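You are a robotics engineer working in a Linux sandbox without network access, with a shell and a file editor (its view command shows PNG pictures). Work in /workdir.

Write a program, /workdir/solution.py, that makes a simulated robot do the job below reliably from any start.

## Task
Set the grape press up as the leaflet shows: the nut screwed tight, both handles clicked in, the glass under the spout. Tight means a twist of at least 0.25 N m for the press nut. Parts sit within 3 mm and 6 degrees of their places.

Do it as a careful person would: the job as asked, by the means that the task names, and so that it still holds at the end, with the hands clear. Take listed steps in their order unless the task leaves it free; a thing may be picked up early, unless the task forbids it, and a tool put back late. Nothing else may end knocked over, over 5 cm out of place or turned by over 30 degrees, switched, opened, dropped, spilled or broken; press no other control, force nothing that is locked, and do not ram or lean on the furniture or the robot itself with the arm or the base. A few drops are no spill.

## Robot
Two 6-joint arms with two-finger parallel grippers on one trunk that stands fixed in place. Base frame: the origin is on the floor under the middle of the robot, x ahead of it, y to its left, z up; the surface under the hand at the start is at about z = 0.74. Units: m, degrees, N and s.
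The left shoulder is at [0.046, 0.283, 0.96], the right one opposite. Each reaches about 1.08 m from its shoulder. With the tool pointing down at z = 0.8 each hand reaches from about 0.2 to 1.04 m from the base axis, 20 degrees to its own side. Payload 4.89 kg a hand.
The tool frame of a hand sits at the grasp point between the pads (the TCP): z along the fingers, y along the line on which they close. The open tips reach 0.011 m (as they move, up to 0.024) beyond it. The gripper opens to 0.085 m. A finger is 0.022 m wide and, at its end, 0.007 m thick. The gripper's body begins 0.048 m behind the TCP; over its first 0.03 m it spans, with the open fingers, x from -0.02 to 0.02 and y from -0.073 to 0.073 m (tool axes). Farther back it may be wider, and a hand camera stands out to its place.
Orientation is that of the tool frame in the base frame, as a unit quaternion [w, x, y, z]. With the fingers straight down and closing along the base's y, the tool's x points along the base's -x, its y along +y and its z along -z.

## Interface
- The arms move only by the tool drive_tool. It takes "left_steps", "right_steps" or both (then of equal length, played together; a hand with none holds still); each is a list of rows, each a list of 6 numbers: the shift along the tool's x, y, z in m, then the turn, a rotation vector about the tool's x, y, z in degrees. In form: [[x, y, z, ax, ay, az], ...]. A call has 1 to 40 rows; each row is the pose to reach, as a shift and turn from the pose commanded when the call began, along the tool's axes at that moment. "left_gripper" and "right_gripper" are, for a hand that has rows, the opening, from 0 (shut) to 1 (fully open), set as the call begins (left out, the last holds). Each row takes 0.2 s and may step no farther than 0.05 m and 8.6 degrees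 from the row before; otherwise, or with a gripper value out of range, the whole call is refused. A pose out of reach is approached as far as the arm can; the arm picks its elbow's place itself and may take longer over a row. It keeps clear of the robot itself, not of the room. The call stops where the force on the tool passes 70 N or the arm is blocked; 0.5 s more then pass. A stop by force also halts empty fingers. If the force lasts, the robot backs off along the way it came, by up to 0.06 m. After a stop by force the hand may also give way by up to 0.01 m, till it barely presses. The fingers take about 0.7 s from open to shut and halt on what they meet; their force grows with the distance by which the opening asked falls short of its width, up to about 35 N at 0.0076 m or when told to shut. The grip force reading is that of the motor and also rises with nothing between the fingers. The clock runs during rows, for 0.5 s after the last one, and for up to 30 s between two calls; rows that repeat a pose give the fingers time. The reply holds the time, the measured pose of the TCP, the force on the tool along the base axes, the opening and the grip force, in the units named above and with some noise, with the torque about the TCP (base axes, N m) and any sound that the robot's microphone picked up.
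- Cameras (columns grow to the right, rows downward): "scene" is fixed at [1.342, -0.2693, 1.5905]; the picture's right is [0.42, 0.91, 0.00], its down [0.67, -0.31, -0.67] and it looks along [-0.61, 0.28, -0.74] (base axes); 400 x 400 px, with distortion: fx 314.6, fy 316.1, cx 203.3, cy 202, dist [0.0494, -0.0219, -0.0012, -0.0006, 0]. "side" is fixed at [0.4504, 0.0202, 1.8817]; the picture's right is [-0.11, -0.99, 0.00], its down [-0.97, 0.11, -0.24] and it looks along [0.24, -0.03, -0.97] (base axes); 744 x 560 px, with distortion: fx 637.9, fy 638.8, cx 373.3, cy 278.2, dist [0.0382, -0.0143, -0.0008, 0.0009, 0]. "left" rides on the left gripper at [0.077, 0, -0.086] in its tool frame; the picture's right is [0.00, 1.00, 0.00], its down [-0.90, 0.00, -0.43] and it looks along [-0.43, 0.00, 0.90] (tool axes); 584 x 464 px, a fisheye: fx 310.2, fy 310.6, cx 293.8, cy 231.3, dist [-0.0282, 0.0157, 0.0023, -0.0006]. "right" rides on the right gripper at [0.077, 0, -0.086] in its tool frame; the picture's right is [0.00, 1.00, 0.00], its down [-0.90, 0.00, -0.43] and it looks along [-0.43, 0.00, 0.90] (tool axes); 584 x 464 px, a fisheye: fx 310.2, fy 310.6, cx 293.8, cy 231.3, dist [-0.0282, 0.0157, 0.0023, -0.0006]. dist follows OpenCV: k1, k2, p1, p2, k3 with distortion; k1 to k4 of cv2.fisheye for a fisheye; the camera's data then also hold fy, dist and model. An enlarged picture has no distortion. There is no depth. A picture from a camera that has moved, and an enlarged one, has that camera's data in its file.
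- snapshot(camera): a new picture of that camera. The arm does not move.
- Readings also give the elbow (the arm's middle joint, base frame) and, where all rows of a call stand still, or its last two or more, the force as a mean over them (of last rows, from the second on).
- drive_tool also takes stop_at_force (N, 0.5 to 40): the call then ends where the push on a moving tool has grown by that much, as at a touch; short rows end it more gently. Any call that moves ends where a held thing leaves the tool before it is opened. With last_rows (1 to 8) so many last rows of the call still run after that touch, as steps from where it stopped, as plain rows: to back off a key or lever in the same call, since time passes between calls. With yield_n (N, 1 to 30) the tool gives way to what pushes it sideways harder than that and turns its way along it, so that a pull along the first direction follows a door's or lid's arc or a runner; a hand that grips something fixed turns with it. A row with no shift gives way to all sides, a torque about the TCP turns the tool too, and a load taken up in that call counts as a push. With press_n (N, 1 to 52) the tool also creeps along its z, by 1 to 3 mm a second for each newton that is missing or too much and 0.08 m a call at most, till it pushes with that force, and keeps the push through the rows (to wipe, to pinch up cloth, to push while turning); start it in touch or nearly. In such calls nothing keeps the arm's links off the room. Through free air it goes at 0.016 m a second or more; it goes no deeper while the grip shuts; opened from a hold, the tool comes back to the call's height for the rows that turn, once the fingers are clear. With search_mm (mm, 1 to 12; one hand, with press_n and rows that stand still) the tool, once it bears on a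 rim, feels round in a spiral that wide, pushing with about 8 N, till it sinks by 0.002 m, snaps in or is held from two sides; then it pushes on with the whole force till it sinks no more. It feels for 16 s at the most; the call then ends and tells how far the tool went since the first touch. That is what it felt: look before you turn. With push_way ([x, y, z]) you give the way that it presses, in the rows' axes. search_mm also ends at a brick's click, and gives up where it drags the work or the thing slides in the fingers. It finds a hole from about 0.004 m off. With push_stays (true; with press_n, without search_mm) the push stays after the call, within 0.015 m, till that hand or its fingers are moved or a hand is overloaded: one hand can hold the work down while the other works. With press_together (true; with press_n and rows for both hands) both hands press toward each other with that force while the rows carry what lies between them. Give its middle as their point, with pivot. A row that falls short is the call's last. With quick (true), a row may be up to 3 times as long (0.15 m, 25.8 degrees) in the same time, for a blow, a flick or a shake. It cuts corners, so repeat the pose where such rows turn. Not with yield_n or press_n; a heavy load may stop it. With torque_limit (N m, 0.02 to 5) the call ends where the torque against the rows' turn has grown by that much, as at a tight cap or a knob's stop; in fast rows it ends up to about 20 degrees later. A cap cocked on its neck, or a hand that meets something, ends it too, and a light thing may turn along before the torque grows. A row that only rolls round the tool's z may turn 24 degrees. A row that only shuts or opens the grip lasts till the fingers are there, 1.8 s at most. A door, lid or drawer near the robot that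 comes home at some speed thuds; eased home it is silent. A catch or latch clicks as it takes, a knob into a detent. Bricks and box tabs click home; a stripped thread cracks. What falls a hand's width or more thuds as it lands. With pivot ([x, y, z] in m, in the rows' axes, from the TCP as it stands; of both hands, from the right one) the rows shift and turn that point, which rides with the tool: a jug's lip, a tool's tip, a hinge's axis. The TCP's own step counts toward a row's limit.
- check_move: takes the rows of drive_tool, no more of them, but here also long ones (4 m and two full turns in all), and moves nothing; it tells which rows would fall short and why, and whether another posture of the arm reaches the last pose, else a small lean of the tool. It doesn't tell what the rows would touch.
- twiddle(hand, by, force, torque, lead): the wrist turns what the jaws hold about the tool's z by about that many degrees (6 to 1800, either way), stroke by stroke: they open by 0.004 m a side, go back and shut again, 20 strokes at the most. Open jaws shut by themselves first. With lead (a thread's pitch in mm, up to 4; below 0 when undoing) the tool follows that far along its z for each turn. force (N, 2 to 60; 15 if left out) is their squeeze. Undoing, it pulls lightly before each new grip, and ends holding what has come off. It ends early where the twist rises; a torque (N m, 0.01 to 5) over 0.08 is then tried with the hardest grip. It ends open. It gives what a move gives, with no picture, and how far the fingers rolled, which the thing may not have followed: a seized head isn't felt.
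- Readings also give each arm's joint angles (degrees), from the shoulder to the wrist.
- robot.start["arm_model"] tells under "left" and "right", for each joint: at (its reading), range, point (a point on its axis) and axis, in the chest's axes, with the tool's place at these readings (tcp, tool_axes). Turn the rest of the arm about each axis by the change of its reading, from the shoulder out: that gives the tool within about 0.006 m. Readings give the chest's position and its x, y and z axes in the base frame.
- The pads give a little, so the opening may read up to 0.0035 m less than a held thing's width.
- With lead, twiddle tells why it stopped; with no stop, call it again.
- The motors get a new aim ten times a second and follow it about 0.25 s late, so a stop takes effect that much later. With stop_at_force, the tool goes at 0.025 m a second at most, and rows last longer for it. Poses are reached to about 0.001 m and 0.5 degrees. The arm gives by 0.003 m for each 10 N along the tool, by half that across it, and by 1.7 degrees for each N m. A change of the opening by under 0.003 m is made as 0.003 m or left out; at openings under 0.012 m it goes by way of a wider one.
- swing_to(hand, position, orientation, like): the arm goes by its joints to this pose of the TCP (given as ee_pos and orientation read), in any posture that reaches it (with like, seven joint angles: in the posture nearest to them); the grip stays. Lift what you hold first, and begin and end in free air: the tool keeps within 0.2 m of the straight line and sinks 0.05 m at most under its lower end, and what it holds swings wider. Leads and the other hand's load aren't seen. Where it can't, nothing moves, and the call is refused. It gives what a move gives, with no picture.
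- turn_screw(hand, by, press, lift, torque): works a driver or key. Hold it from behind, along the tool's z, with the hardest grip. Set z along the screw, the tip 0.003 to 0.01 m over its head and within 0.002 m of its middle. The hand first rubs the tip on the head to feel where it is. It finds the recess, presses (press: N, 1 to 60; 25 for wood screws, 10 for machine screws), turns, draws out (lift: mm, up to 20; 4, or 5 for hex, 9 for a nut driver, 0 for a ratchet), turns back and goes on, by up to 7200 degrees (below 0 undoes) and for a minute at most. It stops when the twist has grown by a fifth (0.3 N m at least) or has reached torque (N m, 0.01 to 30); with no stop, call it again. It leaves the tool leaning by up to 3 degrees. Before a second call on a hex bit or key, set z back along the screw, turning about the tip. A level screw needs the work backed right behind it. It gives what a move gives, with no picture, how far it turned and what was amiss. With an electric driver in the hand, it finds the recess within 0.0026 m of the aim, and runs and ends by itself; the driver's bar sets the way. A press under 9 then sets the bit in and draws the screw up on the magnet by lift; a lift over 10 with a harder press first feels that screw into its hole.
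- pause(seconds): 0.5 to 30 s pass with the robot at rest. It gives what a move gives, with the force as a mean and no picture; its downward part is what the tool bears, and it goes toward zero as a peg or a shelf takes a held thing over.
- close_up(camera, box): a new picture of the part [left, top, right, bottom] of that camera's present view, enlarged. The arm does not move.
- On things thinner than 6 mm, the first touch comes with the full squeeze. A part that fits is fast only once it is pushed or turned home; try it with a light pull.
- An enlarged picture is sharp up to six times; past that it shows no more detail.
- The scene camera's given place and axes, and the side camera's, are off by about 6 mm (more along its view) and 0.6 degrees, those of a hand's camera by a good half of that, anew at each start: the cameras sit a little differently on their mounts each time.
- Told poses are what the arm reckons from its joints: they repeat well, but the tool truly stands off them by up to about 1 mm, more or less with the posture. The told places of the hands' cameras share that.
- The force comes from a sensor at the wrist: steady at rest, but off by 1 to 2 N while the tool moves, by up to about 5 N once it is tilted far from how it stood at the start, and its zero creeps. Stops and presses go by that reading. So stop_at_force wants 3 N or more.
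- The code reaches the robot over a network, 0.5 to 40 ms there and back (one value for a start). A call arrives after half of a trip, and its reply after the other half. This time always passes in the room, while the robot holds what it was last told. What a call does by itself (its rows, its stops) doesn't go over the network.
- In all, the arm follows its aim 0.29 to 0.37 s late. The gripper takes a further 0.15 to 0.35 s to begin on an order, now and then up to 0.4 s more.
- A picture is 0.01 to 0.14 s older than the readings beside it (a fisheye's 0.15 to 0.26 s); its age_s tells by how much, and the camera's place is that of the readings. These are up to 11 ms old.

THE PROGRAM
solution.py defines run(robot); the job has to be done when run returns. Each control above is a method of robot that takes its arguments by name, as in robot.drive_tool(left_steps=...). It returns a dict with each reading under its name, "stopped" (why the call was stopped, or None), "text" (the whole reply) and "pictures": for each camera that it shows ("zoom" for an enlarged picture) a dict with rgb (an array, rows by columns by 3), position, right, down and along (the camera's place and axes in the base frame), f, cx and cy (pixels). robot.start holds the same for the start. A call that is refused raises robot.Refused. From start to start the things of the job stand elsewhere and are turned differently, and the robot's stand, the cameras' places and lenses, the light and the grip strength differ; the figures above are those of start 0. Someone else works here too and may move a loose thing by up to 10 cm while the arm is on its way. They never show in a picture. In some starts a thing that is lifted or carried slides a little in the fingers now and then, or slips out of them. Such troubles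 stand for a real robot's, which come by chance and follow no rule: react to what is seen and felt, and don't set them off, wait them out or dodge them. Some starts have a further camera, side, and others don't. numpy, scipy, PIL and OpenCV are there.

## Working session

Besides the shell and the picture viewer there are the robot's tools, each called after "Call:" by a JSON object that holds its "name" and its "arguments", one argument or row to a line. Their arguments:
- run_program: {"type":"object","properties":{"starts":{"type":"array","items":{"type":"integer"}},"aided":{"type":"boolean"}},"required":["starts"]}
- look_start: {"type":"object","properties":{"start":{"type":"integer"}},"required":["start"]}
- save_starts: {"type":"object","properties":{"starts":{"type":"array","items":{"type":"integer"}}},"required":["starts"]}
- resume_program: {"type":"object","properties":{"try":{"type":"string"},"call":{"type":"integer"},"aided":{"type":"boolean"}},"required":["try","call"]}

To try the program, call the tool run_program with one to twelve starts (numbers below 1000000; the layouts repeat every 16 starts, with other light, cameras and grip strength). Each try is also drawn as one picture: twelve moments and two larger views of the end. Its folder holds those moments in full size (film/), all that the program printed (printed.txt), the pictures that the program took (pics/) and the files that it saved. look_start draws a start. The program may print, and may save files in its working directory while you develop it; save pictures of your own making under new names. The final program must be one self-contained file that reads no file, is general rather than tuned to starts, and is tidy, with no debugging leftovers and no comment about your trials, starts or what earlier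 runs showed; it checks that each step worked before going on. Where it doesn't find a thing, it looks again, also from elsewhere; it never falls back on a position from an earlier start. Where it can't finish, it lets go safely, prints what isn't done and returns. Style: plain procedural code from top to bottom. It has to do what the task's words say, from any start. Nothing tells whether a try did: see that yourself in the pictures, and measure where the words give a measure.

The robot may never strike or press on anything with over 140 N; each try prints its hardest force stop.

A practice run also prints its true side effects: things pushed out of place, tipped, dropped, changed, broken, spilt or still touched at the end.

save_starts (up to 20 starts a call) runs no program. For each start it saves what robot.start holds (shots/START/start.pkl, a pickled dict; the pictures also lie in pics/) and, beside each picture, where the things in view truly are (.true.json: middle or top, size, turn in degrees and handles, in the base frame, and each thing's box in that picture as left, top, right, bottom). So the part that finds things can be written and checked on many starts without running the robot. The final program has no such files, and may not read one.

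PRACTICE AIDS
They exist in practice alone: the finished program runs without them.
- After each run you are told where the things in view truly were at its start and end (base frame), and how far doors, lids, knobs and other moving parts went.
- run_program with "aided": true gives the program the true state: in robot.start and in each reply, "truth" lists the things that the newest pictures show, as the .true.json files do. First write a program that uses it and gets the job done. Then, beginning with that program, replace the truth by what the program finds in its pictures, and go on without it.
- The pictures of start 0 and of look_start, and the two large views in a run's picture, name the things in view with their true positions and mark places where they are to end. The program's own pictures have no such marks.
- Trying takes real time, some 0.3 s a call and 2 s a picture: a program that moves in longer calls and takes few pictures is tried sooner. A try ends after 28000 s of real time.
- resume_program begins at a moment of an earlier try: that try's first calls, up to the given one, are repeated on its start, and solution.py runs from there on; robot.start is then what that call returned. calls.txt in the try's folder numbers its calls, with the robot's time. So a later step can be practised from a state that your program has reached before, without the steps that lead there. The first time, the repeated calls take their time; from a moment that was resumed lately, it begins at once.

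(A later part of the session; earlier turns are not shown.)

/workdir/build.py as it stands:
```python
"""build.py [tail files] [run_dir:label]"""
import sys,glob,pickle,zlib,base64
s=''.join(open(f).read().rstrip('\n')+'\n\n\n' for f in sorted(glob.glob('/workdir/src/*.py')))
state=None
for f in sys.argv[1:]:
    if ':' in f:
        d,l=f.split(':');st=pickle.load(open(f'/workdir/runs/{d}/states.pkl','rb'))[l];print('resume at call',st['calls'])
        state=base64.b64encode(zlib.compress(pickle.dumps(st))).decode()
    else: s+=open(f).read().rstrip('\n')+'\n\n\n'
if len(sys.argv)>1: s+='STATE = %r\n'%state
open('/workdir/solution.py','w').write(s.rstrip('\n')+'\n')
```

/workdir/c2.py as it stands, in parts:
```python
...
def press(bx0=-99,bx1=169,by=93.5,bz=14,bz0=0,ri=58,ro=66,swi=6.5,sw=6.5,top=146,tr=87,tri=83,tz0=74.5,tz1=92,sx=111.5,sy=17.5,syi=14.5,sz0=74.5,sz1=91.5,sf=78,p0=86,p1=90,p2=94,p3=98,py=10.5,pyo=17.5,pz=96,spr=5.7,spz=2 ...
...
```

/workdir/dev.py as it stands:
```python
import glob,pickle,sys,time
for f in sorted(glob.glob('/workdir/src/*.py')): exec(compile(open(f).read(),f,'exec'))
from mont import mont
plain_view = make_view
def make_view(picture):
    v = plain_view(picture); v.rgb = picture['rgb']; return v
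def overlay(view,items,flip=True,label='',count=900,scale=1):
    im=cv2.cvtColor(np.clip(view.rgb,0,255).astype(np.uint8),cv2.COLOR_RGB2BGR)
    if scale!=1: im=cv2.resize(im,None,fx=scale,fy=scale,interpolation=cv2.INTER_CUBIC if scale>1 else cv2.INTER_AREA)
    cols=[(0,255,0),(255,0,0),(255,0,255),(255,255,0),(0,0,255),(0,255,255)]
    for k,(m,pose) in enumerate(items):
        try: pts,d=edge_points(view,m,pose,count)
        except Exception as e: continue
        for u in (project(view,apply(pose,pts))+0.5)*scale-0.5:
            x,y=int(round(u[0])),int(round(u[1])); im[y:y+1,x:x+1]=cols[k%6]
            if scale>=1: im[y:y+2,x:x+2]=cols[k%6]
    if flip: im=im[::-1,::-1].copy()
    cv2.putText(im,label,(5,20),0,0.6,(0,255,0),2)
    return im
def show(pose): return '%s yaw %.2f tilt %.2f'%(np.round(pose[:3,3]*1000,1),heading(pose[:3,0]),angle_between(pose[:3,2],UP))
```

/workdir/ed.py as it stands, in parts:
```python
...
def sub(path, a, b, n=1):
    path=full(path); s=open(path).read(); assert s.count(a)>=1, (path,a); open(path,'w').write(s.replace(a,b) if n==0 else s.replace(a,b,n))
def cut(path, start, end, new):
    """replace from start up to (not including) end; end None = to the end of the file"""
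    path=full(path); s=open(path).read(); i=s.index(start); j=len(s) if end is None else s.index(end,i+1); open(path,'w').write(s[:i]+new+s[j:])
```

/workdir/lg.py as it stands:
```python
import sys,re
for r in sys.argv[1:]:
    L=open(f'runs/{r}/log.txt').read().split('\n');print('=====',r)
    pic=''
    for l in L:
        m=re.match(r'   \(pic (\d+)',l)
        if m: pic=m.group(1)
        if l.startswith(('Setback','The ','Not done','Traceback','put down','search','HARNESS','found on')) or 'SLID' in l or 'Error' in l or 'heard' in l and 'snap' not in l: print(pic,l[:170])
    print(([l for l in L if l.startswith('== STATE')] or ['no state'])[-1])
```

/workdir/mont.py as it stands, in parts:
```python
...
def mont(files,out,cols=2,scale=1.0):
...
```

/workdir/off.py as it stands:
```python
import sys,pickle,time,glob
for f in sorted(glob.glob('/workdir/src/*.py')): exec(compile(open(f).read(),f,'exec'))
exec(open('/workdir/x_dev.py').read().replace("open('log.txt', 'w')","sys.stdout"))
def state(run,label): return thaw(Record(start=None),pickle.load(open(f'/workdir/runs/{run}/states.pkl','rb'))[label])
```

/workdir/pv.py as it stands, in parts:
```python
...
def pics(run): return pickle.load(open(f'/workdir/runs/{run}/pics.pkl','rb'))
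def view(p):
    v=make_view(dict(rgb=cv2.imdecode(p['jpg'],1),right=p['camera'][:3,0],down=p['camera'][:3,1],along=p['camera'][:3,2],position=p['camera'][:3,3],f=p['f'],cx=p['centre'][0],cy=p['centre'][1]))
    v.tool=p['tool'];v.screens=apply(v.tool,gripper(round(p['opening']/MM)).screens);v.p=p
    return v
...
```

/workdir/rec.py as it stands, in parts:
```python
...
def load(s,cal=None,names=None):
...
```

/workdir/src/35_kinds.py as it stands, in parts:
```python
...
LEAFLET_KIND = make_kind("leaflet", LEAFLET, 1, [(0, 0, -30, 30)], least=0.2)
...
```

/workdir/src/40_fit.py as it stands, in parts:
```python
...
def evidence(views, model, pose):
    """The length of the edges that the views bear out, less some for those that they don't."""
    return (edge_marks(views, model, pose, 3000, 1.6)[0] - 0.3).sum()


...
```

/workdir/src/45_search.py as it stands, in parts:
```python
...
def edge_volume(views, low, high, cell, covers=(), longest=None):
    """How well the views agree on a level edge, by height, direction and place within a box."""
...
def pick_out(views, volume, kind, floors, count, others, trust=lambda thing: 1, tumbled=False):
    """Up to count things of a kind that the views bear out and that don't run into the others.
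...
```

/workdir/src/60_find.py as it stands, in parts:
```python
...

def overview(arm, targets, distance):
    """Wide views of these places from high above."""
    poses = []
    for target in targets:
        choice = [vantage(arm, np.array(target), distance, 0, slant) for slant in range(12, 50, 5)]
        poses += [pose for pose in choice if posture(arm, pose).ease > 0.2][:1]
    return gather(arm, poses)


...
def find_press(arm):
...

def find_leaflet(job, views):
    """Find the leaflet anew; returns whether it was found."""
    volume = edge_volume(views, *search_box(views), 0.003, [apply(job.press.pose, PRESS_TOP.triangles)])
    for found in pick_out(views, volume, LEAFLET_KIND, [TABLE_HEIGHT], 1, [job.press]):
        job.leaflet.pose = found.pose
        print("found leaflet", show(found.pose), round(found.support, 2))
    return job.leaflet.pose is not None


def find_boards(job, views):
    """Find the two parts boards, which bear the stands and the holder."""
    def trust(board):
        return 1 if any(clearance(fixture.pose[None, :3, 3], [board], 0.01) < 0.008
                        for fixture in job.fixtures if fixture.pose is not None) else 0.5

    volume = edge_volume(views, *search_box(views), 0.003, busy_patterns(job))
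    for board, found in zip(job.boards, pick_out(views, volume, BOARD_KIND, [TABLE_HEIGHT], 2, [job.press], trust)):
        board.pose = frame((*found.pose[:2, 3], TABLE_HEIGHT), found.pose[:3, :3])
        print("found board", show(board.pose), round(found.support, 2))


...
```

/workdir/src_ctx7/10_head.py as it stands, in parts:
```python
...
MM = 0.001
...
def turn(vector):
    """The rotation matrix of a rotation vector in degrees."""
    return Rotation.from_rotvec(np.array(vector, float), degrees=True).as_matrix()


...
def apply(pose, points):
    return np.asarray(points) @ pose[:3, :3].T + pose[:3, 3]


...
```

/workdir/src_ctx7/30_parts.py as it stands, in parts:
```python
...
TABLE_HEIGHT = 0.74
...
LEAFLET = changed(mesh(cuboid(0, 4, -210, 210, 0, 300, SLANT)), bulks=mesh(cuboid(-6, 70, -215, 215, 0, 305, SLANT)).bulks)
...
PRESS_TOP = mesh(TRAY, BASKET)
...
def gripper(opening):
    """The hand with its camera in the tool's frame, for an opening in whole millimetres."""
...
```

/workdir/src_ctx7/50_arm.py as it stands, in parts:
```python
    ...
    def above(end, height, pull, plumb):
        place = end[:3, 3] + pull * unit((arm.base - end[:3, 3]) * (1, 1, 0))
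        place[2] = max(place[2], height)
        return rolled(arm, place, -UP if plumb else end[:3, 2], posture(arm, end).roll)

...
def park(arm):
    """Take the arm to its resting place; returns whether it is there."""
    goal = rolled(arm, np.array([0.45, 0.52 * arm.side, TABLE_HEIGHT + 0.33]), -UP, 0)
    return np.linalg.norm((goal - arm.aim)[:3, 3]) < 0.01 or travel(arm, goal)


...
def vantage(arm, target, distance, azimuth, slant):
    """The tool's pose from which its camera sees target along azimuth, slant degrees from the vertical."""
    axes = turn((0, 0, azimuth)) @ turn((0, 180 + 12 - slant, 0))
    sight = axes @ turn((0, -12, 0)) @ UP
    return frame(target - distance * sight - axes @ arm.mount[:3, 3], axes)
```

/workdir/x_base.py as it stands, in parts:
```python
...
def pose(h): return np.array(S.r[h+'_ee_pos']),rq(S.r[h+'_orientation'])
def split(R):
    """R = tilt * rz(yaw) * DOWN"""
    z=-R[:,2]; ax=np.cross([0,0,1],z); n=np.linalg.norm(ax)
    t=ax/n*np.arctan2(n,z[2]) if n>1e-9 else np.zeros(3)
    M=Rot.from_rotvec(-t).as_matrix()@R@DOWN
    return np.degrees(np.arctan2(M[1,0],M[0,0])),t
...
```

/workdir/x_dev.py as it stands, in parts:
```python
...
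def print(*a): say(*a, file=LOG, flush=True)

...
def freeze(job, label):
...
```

```bash
cd /workdir && cat pv.py mont.py; cat > d17.py <<'EOF'
# collect leaflet test bed: views of the survey + calibration, truth
from off import *
import pv,glob,os
out={}
for d in sorted(glob.glob('runs/02[034]_*')+glob.glob('runs/019_*')):
    r=os.path.basename(d)
    try: P=pickle.load(open(d+'/pics.pkl','rb'))
    except Exception as e: print(r,'no pics');continue
    T=[t for p in P[:30] for t in (p['truth'] or []) if 'leaflet' in t['name']]
    if not T: print(r,'no truth');continue
    t=T[0]
    print(r,len(P),t['centre'],t['yaw'],t.get('size'), [k for k in P[0]][:3])
EOF
python d17.py
```

```text
"""pv.py run pic... : pictures of a run with the program's belief (just after the picture) drawn in"""
from dev import *
np.set_printoptions(suppress=True,linewidth=200)
KINDS={k.name:k for k in (PRESS_KIND, LEAFLET_KIND, BOARD_KIND) + SEARCH_ORDER}
def pics(run): return pickle.load(open(f'/workdir/runs/{run}/pics.pkl','rb'))
def view(p):
    v=make_view(dict(rgb=cv2.imdecode(p['jpg'],1),right=p['camera'][:3,0],down=p['camera'][:3,1],along=p['camera'][:3,2],position=p['camera'][:3,3],f=p['f'],cx=p['centre'][0],cy=p['centre'][1]))
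    v.tool=p['tool'];v.screens=apply(v.tool,gripper(round(p['opening']/MM)).screens);v.p=p
    return v
if __name__=='__main__':
    P=pics(sys.argv[1]);ims=[]
    args=[a for a in sys.argv[2:] if a[0]!='+'];raw='+raw' in sys.argv
    for i in map(int,args):
        v=view(P[i]);things=P[min(i+1,len(P)-1) if '+next' in sys.argv else i]['things']
        ims.append(overlay(v,[] if raw else [(FINE_PRESS if n=='press' else KINDS[n].model,pose) for n,pose in things if n not in('parts board',)],label=str(i),count=500))
    n=len(ims);mont(ims,'v/a.png',2 if n<=4 else 3 if n<=9 else 4,1 if n<=4 else 0.7 if n<=9 else 0.5)
import sys,cv2,numpy as np
def mont(files,out,cols=2,scale=1.0):
    ims=[cv2.imread(f) if isinstance(f,str) else f for f in files]
    ims=[cv2.resize(i,None,fx=scale,fy=scale,interpolation=cv2.INTER_AREA if scale<1 else cv2.INTER_CUBIC) for i in ims]
    h=max(i.shape[0] for i in ims);w=max(i.shape[1] for i in ims)
    rows=(len(ims)+cols-1)//cols
    M=np.zeros((rows*h,cols*w,3),np.uint8)
    for k,i in enumerate(ims):
        M[k//cols*h:k//cols*h+i.shape[0],k%cols*w:k%cols*w+i.shape[1]]=i
    cv2.imwrite(out,M)
if __name__=='__main__':
    mont(sys.argv[4:],sys.argv[1],int(sys.argv[2]),float(sys.argv[3]))
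019_start16 163 [1.076, 0.204, 0.873] -94.0 [0.42, 0.193, 0.265] ['call', 'jpg', 'camera']
019_start17 42 [1.014, 0.168, 0.873] -89.0 [0.42, 0.193, 0.265] ['call', 'jpg', 'camera']
019_start18 209 [0.984, 0.238, 0.873] -90.0 [0.42, 0.193, 0.265] ['call', 'jpg', 'camera']
019_start19 225 [0.915, 0.295, 0.873] -91.0 [0.42, 0.193, 0.265] ['call', 'jpg', 'camera']
019_start20 172 [1.067, 0.092, 0.873] -88.0 [0.42, 0.193, 0.265] ['call', 'jpg', 'camera']
019_start21 163 [1.022, 0.123, 0.873] -91.0 [0.42, 0.193, 0.265] ['call', 'jpg', 'camera']
019_start22 792 [1.021, 0.278, 0.873] -93.0 [0.42, 0.193, 0.265] ['call', 'jpg', 'camera']
019_start23 160 [1.074, 0.136, 0.873] -99.0 [0.42, 0.193, 0.265] ['call', 'jpg', 'camera']
020_start24 243 [1.024, 0.216, 0.873] -94.0 [0.42, 0.193, 0.265] ['call', 'jpg', 'camera']
020_start25 78 [0.958, 0.082, 0.873] -90.0 [0.42, 0.193, 0.265] ['call', 'jpg', 'camera']
020_start26 121 [1.019, 0.13, 0.873] -92.0 [0.42, 0.193, 0.265] ['call', 'jpg', 'camera']
020_start27 256 [0.929, 0.262, 0.873] -82.0 [0.42, 0.193, 0.265] ['call', 'jpg', 'camera']
020_start28 203 [1.02, 0.045, 0.873] -98.0 [0.42, 0.193, 0.265] ['call', 'jpg', 'camera']
020_start29 97 [0.928, 0.303, 0.873] -93.0 [0.42, 0.193, 0.265] ['call', 'jpg', 'camera']
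023_start34 71 [0.984, 0.238, 0.873] -90.0 [0.42, 0.193, 0.265] ['call', 'jpg', 'camera']
023_start35 156 [0.915, 0.295, 0.873] -91.0 [0.42, 0.193, 0.265] ['call', 'jpg', 'camera']
023_start36 no pics
023_start37 89 [1.022, 0.123, 0.873] -91.0 [0.42, 0.193, 0.265] ['call', 'jpg', 'camera']
023_start38 236 [1.021, 0.278, 0.873] -93.0 [0.42, 0.193, 0.265] ['call', 'jpg', 'camera']
023_start39 164 [1.074, 0.136, 0.873] -99.0 [0.42, 0.193, 0.265] ['call', 'jpg', 'camera']
023_start41 no pics
023_start43 185 [0.929, 0.261, 0.873] -82.0 [0.42, 0.193, 0.265] ['call', 'jpg', 'camera']
023_start45 no pics
023_start46 84 [0.967, 0.051, 0.873] -89.0 [0.42, 0.193, 0.265] ['call', 'jpg', 'camera']
023_start47 226 [0.924, 0.09, 0.873] -88.0 [0.42, 0.193, 0.265] ['call', 'jpg', 'camera']
023_start48 63 [1.076, 0.204, 0.873] -94.0 [0.42, 0.193, 0.265] ['call', 'jpg', 'camera']
024_start50 251 [0.984, 0.238, 0.873] -90.0 [0.42, 0.193, 0.265] ['call', 'jpg', 'camera']
024_start51 381 [0.915, 0.295, 0.873] -91.0 [0.42, 0.193, 0.265] ['call', 'jpg', 'camera']
024_start52 240 [1.067, 0.092, 0.873] -88.0 [0.42, 0.193, 0.265] ['call', 'jpg', 'camera']
024_start54 215 [1.021, 0.278, 0.873] -93.0 [0.42, 0.193, 0.265] ['call', 'jpg', 'camera']
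024_start55 243 [1.074, 0.136, 0.873] -99.0 [0.42, 0.193, 0.265] ['call', 'jpg', 'camera']
024_start56 199 [1.024, 0.216, 0.873] -94.0 [0.42, 0.193, 0.265] ['call', 'jpg', 'camera']
024_start57 439 [0.958, 0.083, 0.873] -90.0 [0.42, 0.193, 0.265] ['call', 'jpg', 'camera']
024_start61 224 [0.928, 0.303, 0.873] -93.0 [0.42, 0.193, 0.265] ['call', 'jpg', 'camera']
```

```bash
cd /workdir && python pv.py 024_start55 1 2 3 4 5 6 7 8 9 10 11 12 +raw
```

```text
(no output)
```

View /workdir/v/a.png

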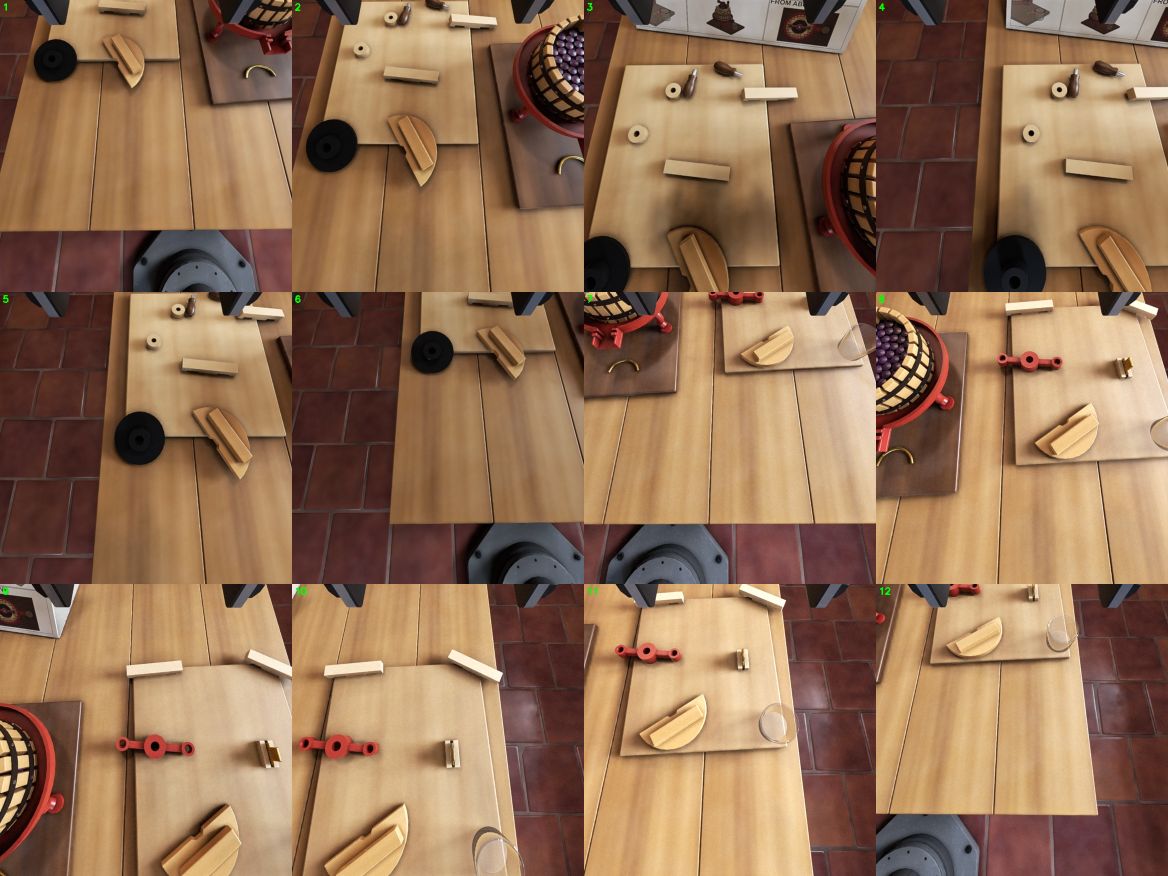

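```bash
cd /workdir && cat sl.py; python lg.py $(ls runs | grep '^023') | cut -c1-200
```

```text
import glob,re,sys
for f in sorted(glob.glob('runs/*/log.txt')):
    if len(sys.argv)>1 and f.split('/')[1][:3]<sys.argv[1]: continue
    L=open(f).read().split('\n');ct={int(l.split()[0]):float(l.split()[1]) for l in open(f.replace('log.txt','calls.txt')) if l[:1].isdigit()}
    for i,l in enumerate(L):
        if 'left the tool' in l and l.startswith('   ['):
            j=max(k for k in range(i) if L[k].startswith('grip ') or k==0)
            mid=[x[:7] for x in L[j+1:i] if not x.startswith('   (pic')]
            g=[x for x in L[:j] if x.startswith('   (pic')]
            gc=int(re.search(r'call (\d+)',g[-1]).group(1)) if g else 0
            c=int(l.split()[0][1:]);nxt=[x for x in L[i+1:i+40] if x.startswith(('found','Setback','refit'))][:2]
            print(f[5:-8],'calls after look',c-gc,'dt',round(ct.get(c,0)-ct.get(gc+2,0),1),re.search(r'row \d+',l).group(0),'thud' in l,mid,[n[:75].replace('Setback: the ','').replace(' has slipped out of the fingers','') for n in nxt])
===== 023_start34
70 Traceback (most recent call last):
70 IndexError: index 0 is out of bounds for axis 0 with size 0
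== STATE crash call 156 t 309.7 real 419 cpu 75
===== 023_start35
126 put down handle [545.9 382.7 761.9] yaw -143.9 tilt 89.9
== STATE open0 call 516 t 1171.0 real 1122 cpu 113
===== 023_start36
no state
===== 023_start37
88 Traceback (most recent call last):
88 IndexError: index 0 is out of bounds for axis 0 with size 0
== STATE crash call 227 t 477.1 real 534 cpu 81
===== 023_start38
144 Setback: the nut doesn't sit well in the fingers
144    [392 drive_tool: stopped in row 12 (right hand): the held thing left the tool | ['heard: thud']]
144 Setback: the nut has slipped out of the fingers
151 Setback: the nut has slipped out of the fingers
158 Setback: the nut has moved
191    [629 drive_tool: stopped in row 20 (left hand): the held thing left the tool | ['heard: thud']]
191 Setback: the handle has slipped out of the fingers
== STATE open0 call 720 t 1604.8 real 1429 cpu 194
===== 023_start39
77 in hand [0.5 -0.2 -0.0 -0.0 -0.4 -0.2] 0.47  [1.6 -0.2 -0.1 -0.0 1.4 -0.1] 0.71 SLID
115 put down handle [696.  196.5 760.9] yaw 149.3 tilt 89.8
134 put down handle [694.7 196.3 761. ] yaw 103.6 tilt 90.1
== STATE open0 call 559 t 1249.6 real 1163 cpu 121
===== 023_start41
no state
===== 023_start43
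40 Setback: the half round board has slipped out of the fingers
47    [120 drive_tool: stopped in row 9 (left hand): the held thing left the tool | ['heard: thud']]
47 Setback: the half round board has slipped out of the fingers
56 The half round board isn't in its place.
151 put down handle [524.7 283.1 761.9] yaw 126.7 tilt 89.8
== STATE open0 call 592 t 1368.0 real 1239 cpu 171
===== 023_start45
no state
===== 023_start46
40    [100 drive_tool: stopped in row 13 (right hand): the held thing left the tool | ['heard: thud']]
40 Setback: the half round board has slipped out of the fingers
48 in hand [-0.0 -0.3 -0.0 0.0 -0.0 0.4] 0.08  [1.9 -0.3 -3.1 -0.0 -6.9 0.5] 0.19 SLID [3.7 -0.3 -5.0 0.0 -6.7 0.4] 0.21
49 Setback: the half round board has moved
50 put down half round board [ 524.4 -192.6  801.3] yaw 154.6 tilt 129.2
79 Setback: the notched block has slipped out of the fingers
83 Traceback (most recent call last):
83 IndexError: index 0 is out of bounds for axis 0 with size 0
== STATE crash call 220 t 526.7 real 623 cpu 125
===== 023_start47
44 Setback: the left camera can't be calibrated
110 Setback: the fingers didn't get round the half round board
== STATE open0 call 651 t 1438.3 real 1212 cpu 142
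===== 023_start48
58 Setback: the notched block has moved
62 Traceback (most recent call last):
62 IndexError: index 0 is out of bounds for axis 0 with size 0
== STATE crash call 156 t 342.7 real 472 cpu 74
```

```bash
cd /workdir && cp -r src src_ctx8 && cat ed.py
python - <<'EOF'
from ed import *
sub('60_find','''def overview(arm, targets, distance):
    """Wide views of these places from high above."""
    poses = []
    for target in targets:
        choice = [vantage(arm, np.array(target), distance, 0, slant) for slant in range(12, 50, 5)]
''','''def overview(arm, targets, distance, steepest=12):
    """Wide views of these places from high above."""
    poses = []
    for target in targets:
        choice = [vantage(arm, np.array(target), distance, 0, slant) for slant in range(steepest, steepest + 38, 5)]
''')
EOF
cat > x_s6.py <<'EOF'
def script(job):
    for arm in job.arms: park(arm)
    find_press(job.arms[0])
    for arm in job.arms:
        overview(arm, [(0.97, job.press.pose[1, 3] + arm.side * y, TABLE_HEIGHT + 0.13) for y in (0.1, 0.32)], 0.56, 45)
        park(arm)
    freeze(job, 'bearings')
EOF
python build.py x_dev.py x_s6.py
```

```text
def full(p): return p if '/' in p or '.' in p else f'/workdir/src/{p}.py'
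def sub(path, a, b, n=1):
    path=full(path); s=open(path).read(); assert s.count(a)>=1, (path,a); open(path,'w').write(s.replace(a,b) if n==0 else s.replace(a,b,n))
def cut(path, start, end, new):
    """replace from start up to (not including) end; end None = to the end of the file"""
    path=full(path); s=open(path).read(); i=s.index(start); j=len(s) if end is None else s.index(end,i+1); open(path,'w').write(s[:i]+new+s[j:])
```

Call:
{"name": "run_program", "arguments": {
  "starts": [1,2,6,7,9,13],
  "aided": true
}}

```text
start 1: the program ran to its end; ended at 28 s after 14 calls; force stops 0; side effects: none; picture: runs/025_start1/film.png
truly, at the start (base frame, m): grape press middle [0.657, -0.058, 0.853], turned -178.0 degrees; half round board middle [0.625, 0.206, 0.766], turned -103.0 degrees; half round board middle [0.544, -0.263, 0.754], turned 128.0 degrees; notched block middle [0.705, 0.177, 0.761], turned -90.0 degrees; notched block middle [0.681, -0.272, 0.761], turned -118.0 degrees; notched block middle [0.809, 0.186, 0.761], turned 38.0 degrees; notched block middle [0.854, -0.267, 0.761], turned -133.0 degrees; thrust plate middle [0.656, 0.339, 0.762], turned 142.0 degrees; brass grate middle [0.737, -0.401, 0.771], turned -96.0 degrees; tasting glass middle [0.652, -0.393, 0.778], turned -96.0 degrees; press nut middle [0.825, -0.417, 0.764], turned 2.0 degrees; press handle middle [0.883, 0.3, 0.756], turned -11.0 degrees; press handle middle [0.796, 0.301, 0.761], turned -136.0 degrees; pale press parts board middle [0.73, 0.232, 0.754], turned -90.0 degrees; dark press parts board middle [0.743, -0.332, 0.752], turned -96.0 degrees
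truly, at the end (base frame, m): grape press middle [0.657, -0.058, 0.853], turned -178.0 degrees; half round board middle [0.625, 0.206, 0.766], turned -103.0 degrees; half round board middle [0.544, -0.263, 0.754], turned 128.0 degrees; notched block middle [0.705, 0.177, 0.761], turned -90.0 degrees; notched block middle [0.681, -0.272, 0.761], turned -118.0 degrees; notched block middle [0.809, 0.186, 0.761], turned 38.0 degrees; notched block middle [0.854, -0.267, 0.761], turned -133.0 degrees; thrust plate middle [0.656, 0.339, 0.762], turned 142.0 degrees; brass grate middle [0.737, -0.401, 0.771], turned -96.0 degrees; tasting glass middle [0.652, -0.393, 0.778], turned -96.0 degrees; press nut middle [0.825, -0.417, 0.764], turned 2.0 degrees; press handle middle [0.883, 0.3, 0.756], turned -11.0 degrees; press handle middle [0.796, 0.301, 0.761], turned -136.0 degrees
open 12

start 2: the program ran to its end; ended at 29 s after 14 calls; force stops 0; side effects: none; picture: runs/025_start2/film.png
truly, at the start (base frame, m): grape press middle [0.647, 0.052, 0.853], turned -1.0 degrees; half round board middle [0.497, 0.238, 0.76], turned 46.0 degrees; half round board middle [0.561, -0.135, 0.766], turned -168.0 degrees; notched block middle [0.81, 0.28, 0.761], turned 48.0 degrees; notched block middle [0.803, -0.204, 0.761], turned 92.0 degrees; notched block middle [0.795, 0.4, 0.761], turned 136.0 degrees; notched block middle [0.716, -0.213, 0.761], turned 91.0 degrees; thrust plate middle [0.543, 0.393, 0.762], turned 166.0 degrees; brass grate middle [0.662, -0.299, 0.771], turned -93.0 degrees; tasting glass middle [0.526, -0.31, 0.778], turned -156.0 degrees; press nut middle [0.799, -0.327, 0.764], turned 25.0 degrees; press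 handle middle [0.691, 0.28, 0.761], turned 165.0 degrees; press handle middle [0.745, 0.252, 0.761], turned -169.0 degrees; dark press parts board middle [0.665, -0.229, 0.752], turned -93.0 degrees; pale press parts board middle [0.68, 0.332, 0.754], turned -90.0 degrees
truly, at the end (base frame, m): grape press middle [0.647, 0.052, 0.853], turned -1.0 degrees; half round board middle [0.497, 0.238, 0.76], turned 46.0 degrees; half round board middle [0.561, -0.135, 0.766], turned -168.0 degrees; notched block middle [0.81, 0.28, 0.761], turned 48.0 degrees; notched block middle [0.803, -0.204, 0.761], turned 92.0 degrees; notched block middle [0.795, 0.4, 0.761], turned 136.0 degrees; notched block middle [0.716, -0.213, 0.761], turned 91.0 degrees; thrust plate middle [0.543, 0.393, 0.762], turned 166.0 degrees; brass grate middle [0.662, -0.299, 0.771], turned -93.0 degrees; tasting glass middle [0.526, -0.31, 0.778], turned -156.0 degrees; press nut middle [0.799, -0.327, 0.764], turned 25.0 degrees; press handle middle [0.691, 0.28, 0.761], turned 165.0 degrees; press handle middle [0.745, 0.252, 0.761], turned -169.0 degrees; pale press parts board middle [0.68, 0.332, 0.754], turned -90.0 degrees
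open 12

start 6: the program ran to its end; ended at 29 s after 14 calls; force stops 0; side effects: none; picture: runs/025_start6/film.png
truly, at the start (base frame, m): grape press middle [0.73, 0.1, 0.853], turned -90.0 degrees; half round board middle [0.621, 0.336, 0.766], turned -91.0 degrees; half round board middle [0.607, -0.129, 0.766], turned -147.0 degrees; notched block middle [0.816, 0.47, 0.761], turned 145.0 degrees; notched block middle [0.707, -0.18, 0.761], turned 75.0 degrees; notched block middle [0.885, 0.295, 0.749], turned -101.0 degrees; notched block middle [0.854, -0.109, 0.761], turned 131.0 degrees; thrust plate middle [0.619, 0.469, 0.762], turned -115.0 degrees; brass grate middle [0.737, -0.262, 0.771], turned -90.0 degrees; tasting glass middle [0.603, -0.26, 0.778], turned 37.0 degrees; press nut middle [0.9, -0.243, 0.758], turned -68.0 degrees; press handle middle [0.795, 0.37, 0.761], turned 89.0 degrees; press handle middle [0.822, 0.318, 0.761], turned 76.0 degrees; dark press parts board middle [0.737, -0.192, 0.752], turned -90.0 degrees; pale press parts board middle [0.721, 0.392, 0.754], turned -91.0 degrees
truly, at the end (base frame, m): grape press middle [0.73, 0.1, 0.853], turned -90.0 degrees; half round board middle [0.621, 0.336, 0.766], turned -91.0 degrees; half round board middle [0.607, -0.129, 0.766], turned -147.0 degrees; notched block middle [0.816, 0.47, 0.761], turned 145.0 degrees; notched block middle [0.707, -0.18, 0.761], turned 75.0 degrees; notched block middle [0.885, 0.295, 0.749], turned -101.0 degrees; notched block middle [0.854, -0.109, 0.761], turned 131.0 degrees; thrust plate middle [0.619, 0.469, 0.762], turned -115.0 degrees; brass grate middle [0.737, -0.262, 0.771], turned -90.0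 degrees; tasting glass middle [0.603, -0.26, 0.778], turned 37.0 degrees; press nut middle [0.9, -0.243, 0.758], turned -68.0 degrees; press handle middle [0.795, 0.37, 0.761], turned 89.0 degrees; press handle middle [0.822, 0.318, 0.761], turned 76.0 degrees; pale press parts board middle [0.721, 0.392, 0.754], turned -91.0 degrees
open 12

start 7: the program ran to its end; ended at 27 s after 14 calls; force stops 0; side effects: none; picture: runs/025_start7/film.png
truly, at the start (base frame, m): grape press middle [0.687, -0.034, 0.853], turned -177.0 degrees; half round board middle [0.638, 0.2, 0.766], turned -149.0 degrees; half round board middle [0.634, -0.311, 0.766], turned 123.0 degrees; notched block middle [0.749, 0.215, 0.761], turned 84.0 degrees; notched block middle [0.885, -0.454, 0.761], turned -117.0 degrees; notched block middle [0.864, 0.097, 0.76], turned -86.0 degrees; notched block middle [0.879, -0.244, 0.761], turned 96.0 degrees; thrust plate middle [0.631, 0.337, 0.761], turned 141.0 degrees; brass grate middle [0.749, -0.412, 0.771], turned -87.0 degrees; tasting glass middle [0.638, -0.459, 0.778], turned -22.0 degrees; press nut middle [0.758, -0.243, 0.764], turned -94.0 degrees; press handle middle [0.885, 0.234, 0.761], turned 77.0 degrees; press handle middle [0.909, 0.168, 0.761], turned 155.0 degrees; dark press parts board middle [0.745, -0.342, 0.752], turned -87.0 degrees; pale press parts board middle [0.78, 0.232, 0.754], turned -90.0 degrees
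truly, at the end (base frame, m): grape press middle [0.687, -0.034, 0.853], turned -177.0 degrees; half round board middle [0.638, 0.2, 0.766], turned -149.0 degrees; half round board middle [0.634, -0.311, 0.766], turned 123.0 degrees; notched block middle [0.749, 0.215, 0.761], turned 84.0 degrees; notched block middle [0.885, -0.454, 0.761], turned -117.0 degrees; notched block middle [0.864, 0.097, 0.76], turned -86.0 degrees; notched block middle [0.879, -0.244, 0.761], turned 96.0 degrees; thrust plate middle [0.631, 0.337, 0.761], turned 141.0 degrees; brass grate middle [0.749, -0.412, 0.771], turned -87.0 degrees; tasting glass middle [0.638, -0.459, 0.778], turned -22.0 degrees; press nut middle [0.758, -0.243, 0.764], turned -94.0 degrees; press handle middle [0.885, 0.234, 0.761], turned 77.0 degrees; press handle middle [0.909, 0.168, 0.761], turned 155.0 degrees
open 12

start 9: the program ran to its end; ended at 28 s after 14 calls; force stops 0; side effects: none; picture: runs/025_start9/film.png
truly, at the start (base frame, m): grape press middle [0.68, -0.05, 0.853], turned -90.0 degrees; half round board middle [0.559, 0.188, 0.766], turned -91.0 degrees; half round board middle [0.511, -0.31, 0.763], turned -174.0 degrees; notched block middle [0.634, 0.19, 0.761], turned -91.0 degrees; notched block middle [0.651, -0.314, 0.761], turned 121.0 degrees; notched block middle [0.777, 0.316, 0.761], turned -172.0 degrees; notched block middle [0.731, -0.25, 0.761], turned -100.0 degrees; thrust plate middle [0.538, 0.341, 0.762], turned 82.0 degrees; brass grate middle [0.679, -0.408, 0.771], turned -88.0 degrees; tasting glass middle [0.51, -0.453, 0.766], turned 52.0 degrees; press nut middle [0.811, -0.426, 0.764], turned -176.0 degrees; press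 handle middle [0.727, 0.159, 0.761], turned 122.0 degrees; press handle middle [0.681, 0.248, 0.761], turned -173.0 degrees; pale press parts board middle [0.66, 0.244, 0.754], turned -91.0 degrees; dark press parts board middle [0.677, -0.338, 0.752], turned -88.0 degrees; press leaflet middle [0.958, 0.083, 0.873], turned -90.0 degrees
truly, at the end (base frame, m): grape press middle [0.68, -0.05, 0.853], turned -90.0 degrees; half round board middle [0.559, 0.188, 0.766], turned -91.0 degrees; half round board middle [0.511, -0.31, 0.763], turned -174.0 degrees; notched block middle [0.634, 0.19, 0.761], turned -91.0 degrees; notched block middle [0.651, -0.314, 0.761], turned 121.0 degrees; notched block middle [0.777, 0.316, 0.761], turned -172.0 degrees; notched block middle [0.731, -0.25, 0.761], turned -100.0 degrees; thrust plate middle [0.538, 0.341, 0.762], turned 82.0 degrees; brass grate middle [0.679, -0.408, 0.771], turned -88.0 degrees; tasting glass middle [0.51, -0.453, 0.766], turned 52.0 degrees; press nut middle [0.811, -0.426, 0.764], turned -176.0 degrees; press handle middle [0.727, 0.159, 0.761], turned 122.0 degrees; press handle middle [0.681, 0.248, 0.761], turned -173.0 degrees; dark press parts board middle [0.677, -0.338, 0.752], turned -88.0 degrees
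open 12

start 13: the program ran to its end; ended at 29 s after 14 calls; force stops 0; side effects: none; picture: runs/025_start13/film.png
truly, at the start (base frame, m): grape press middle [0.63, 0.1, 0.853], turned -90.0 degrees; half round board middle [0.447, 0.265, 0.76], turned 103.0 degrees; half round board middle [0.492, -0.092, 0.766], turned 89.0 degrees; notched block middle [0.668, 0.343, 0.761], turned -18.0 degrees; notched block middle [0.77, -0.047, 0.76], turned -121.0 degrees; notched block middle [0.792, 0.302, 0.749], turned 97.0 degrees; notched block middle [0.708, -0.138, 0.761], turned 158.0 degrees; thrust plate middle [0.446, 0.494, 0.758], turned 6.0 degrees; brass grate middle [0.63, -0.252, 0.771], turned -90.0 degrees; tasting glass middle [0.458, -0.246, 0.766], turned -109.0 degrees; press nut middle [0.75, -0.237, 0.764], turned -177.0 degrees; press handle middle [0.646, 0.438, 0.761], turned 161.0 degrees; press handle middle [0.578, 0.43, 0.761], turned -178.0 degrees; pale press parts board middle [0.613, 0.394, 0.754], turned -88.0 degrees; dark press parts board middle [0.63, -0.182, 0.752], turned -90.0 degrees; press leaflet middle [0.928, 0.303, 0.873], turned -93.0 degrees
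truly, at the end (base frame, m): grape press middle [0.63, 0.1, 0.853], turned -90.0 degrees; half round board middle [0.447, 0.265, 0.76], turned 103.0 degrees; half round board middle [0.492, -0.092, 0.766], turned 89.0 degrees; notched block middle [0.668, 0.343, 0.761], turned -18.0 degrees; notched block middle [0.77, -0.047, 0.76], turned -121.0 degrees; notched block middle [0.792, 0.302, 0.749], turned 97.0 degrees; notched block middle [0.708, -0.138, 0.761], turned 158.0 degrees; thrust plate middle [0.446, 0.494, 0.758], turned 6.0 degrees; brass grate middle [0.63, -0.252, 0.771], turned -90.0 degrees; tasting glass middle [0.458, -0.246, 0.766], turned -109.0 degrees; press nut middle [0.75, -0.237, 0.764], turned -177.0 degrees; press handle middle [0.646, 0.438, 0.761], turned 161.0 degrees; press handle middle [0.578, 0.43, 0.761], turned -178.0 degrees; pale press parts board middle [0.613, 0.394, 0.754], turned -88.0 degrees
open 12
```

```bash
cd /workdir && python - <<'EOF'
from pv import *
ims=[]
for s in (7,9,13):
    P=pics(f'025_start{s}');print(len(P))
    ims+=[overlay(view(p),[],label=str(s)) for p in P[1:5]]
mont(ims,'v/a.png',4,0.5)
EOF
```

```text
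5
5
5
```

View /workdir/v/a.png

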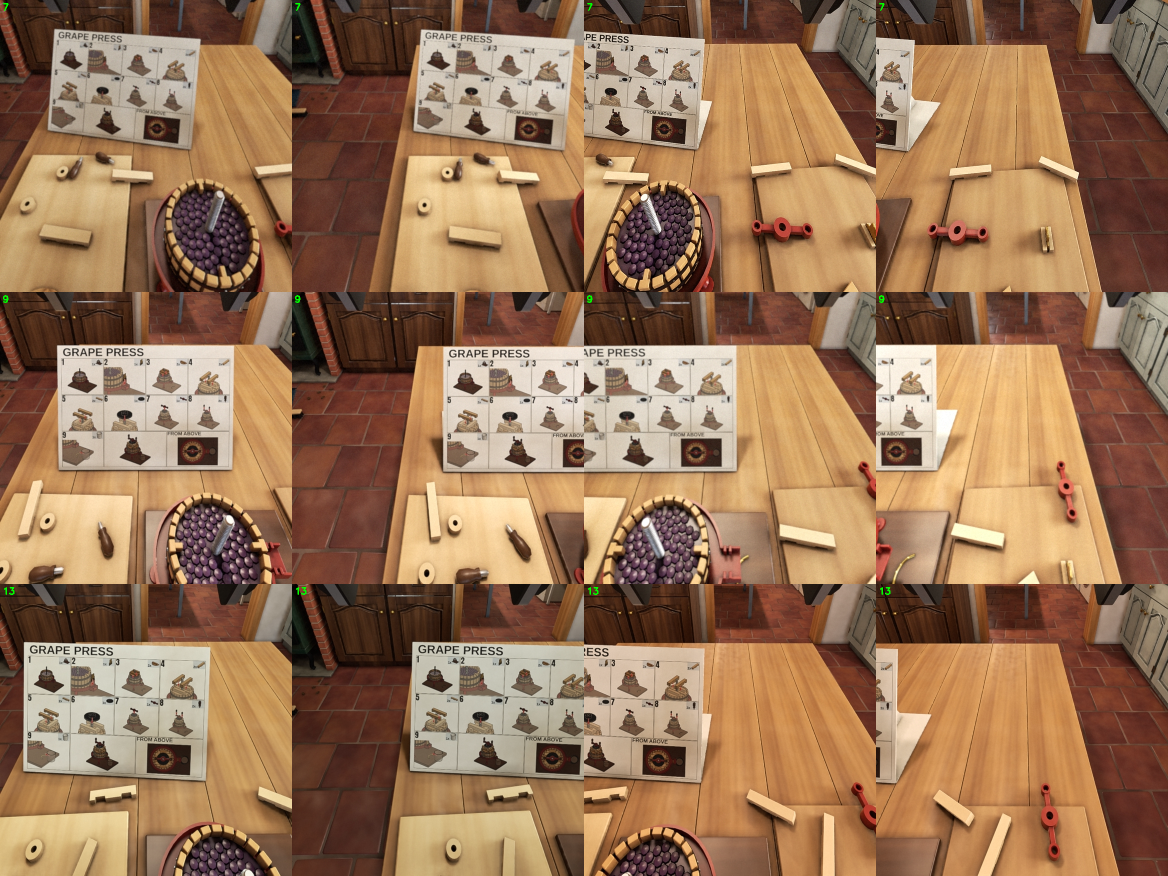

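```bash
cd /workdir && python - <<'EOF'
from ed import *
cut('60_find','def find_leaflet','def find_boards','''def find_leaflet(job, views):
    """Find the leaflet anew; returns whether it was found."""
    low, high = np.array([0.65, -0.7, TABLE_HEIGHT]), np.array([1.25, 0.7, TABLE_HEIGHT + 0.275])
    volume = edge_volume(views, low, high, 0.006, [apply(job.press.pose, PRESS_TOP.triangles)])
    for found in pick_out(views, volume, LEAFLET_KIND, [TABLE_HEIGHT], 1, [job.press]):
        job.leaflet.pose = found.pose
        print("found leaflet", show(found.pose), round(found.support, 2))
    return job.leaflet.pose is not None


''')
EOF
cat > d17.py <<'EOF'
import resource
from off import *
import pv
def V(p):
    v=make_view(dict(rgb=cv2.imdecode(p['jpg'],1),right=p['camera'][:3,0],down=p['camera'][:3,1],along=p['camera'][:3,2],position=p['camera'][:3,3],f=p['f'],cx=p['centre'][0],cy=p['centre'][1]))
    v.screens=apply(p['tool'],gripper(round(p['opening']/MM)).screens);return v
plain=best_fit
def best_fit(*a):
    f=plain(*a);print('   ',show(f.pose),round(f.support,2),round(evidence(a[0],LEAFLET,f.pose)));return f
for r in sys.argv[1:]:
    job=state(r,'bearings');P=pv.pics(r)
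    T=[t for p in P for t in (p['truth'] or []) if 'leaflet' in t['name']][0]
    t0=time.process_time();print(r,'true',(np.array(T['centre'])-turn((0,0,T['yaw']+90))@(0.0955,0,0)).round(3),T['yaw']+90)
    find_leaflet(job,[V(p) for p in P[1:5]]);print(time.process_time()-t0,resource.getrusage(0).ru_maxrss//1024)
EOF
python d17.py 025_start{1,2,6,7,9,13}
```

```text
Traceback (most recent call last):
  File "/workdir/d17.py", line 12, in <module>
    T=[t for p in P for t in (p['truth'] or []) if 'leaflet' in t['name']][0]
      ~~~~~~~~~~~~~~~~~~~~~~~~~~~~~~~~~~~~~~~~~~~~~~~~~~~~~~~~~~~~~~~~~~~~^^^
IndexError: list index out of range
```

```bash
cd /workdir && python - <<'EOF'
from ed import *
sub('d17.py',"T=[t for p in P for t in (p['truth'] or []) if 'leaflet' in t['name']][0]","c,y={1:((1.014,0.168,0),-89),2:((.984,.238,0),-90),6:((1.021,.278,0),-93),7:((1.074,.136,0),-99),9:((.958,.083,0),-90),13:((.928,.303,0),-93)}[int(r.split('start')[1])%16];T=dict(centre=c,yaw=y)")
EOF
python d17.py 025_start{1,2,6,7,9,13}
```

```text
025_start1 true [0.919 0.166 0.   ] 1
found leaflet [919.2 167.5 738.8] yaw 1.7 tilt 0.2 0.73
1.570698255 233
025_start2 true [0.888 0.238 0.   ] 0
found leaflet [888.2 241.1 742.1] yaw 0.1 tilt 0.5 0.66
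1.5585437570000003 236
025_start6 true [0.926 0.283 0.   ] -3
found leaflet [927.1 287.4 740.4] yaw -3.9 tilt 0.4 0.72
1.517659041 236
025_start7 true [0.98  0.151 0.   ] -9
found leaflet [979.7 155.4 739.7] yaw -10.8 tilt 0.1 0.61
1.6066417250000002 236
025_start9 true [0.862 0.083 0.   ] 0
found leaflet [865.5  83.3 744.4] yaw -0.3 tilt 0.3 0.57
1.5813024559999995 236
025_start13 true [0.833 0.308 0.   ] -3
found leaflet [844.5 318.5 739. ] yaw -3.8 tilt 0.3 0.62
1.6130345009999996 236
```

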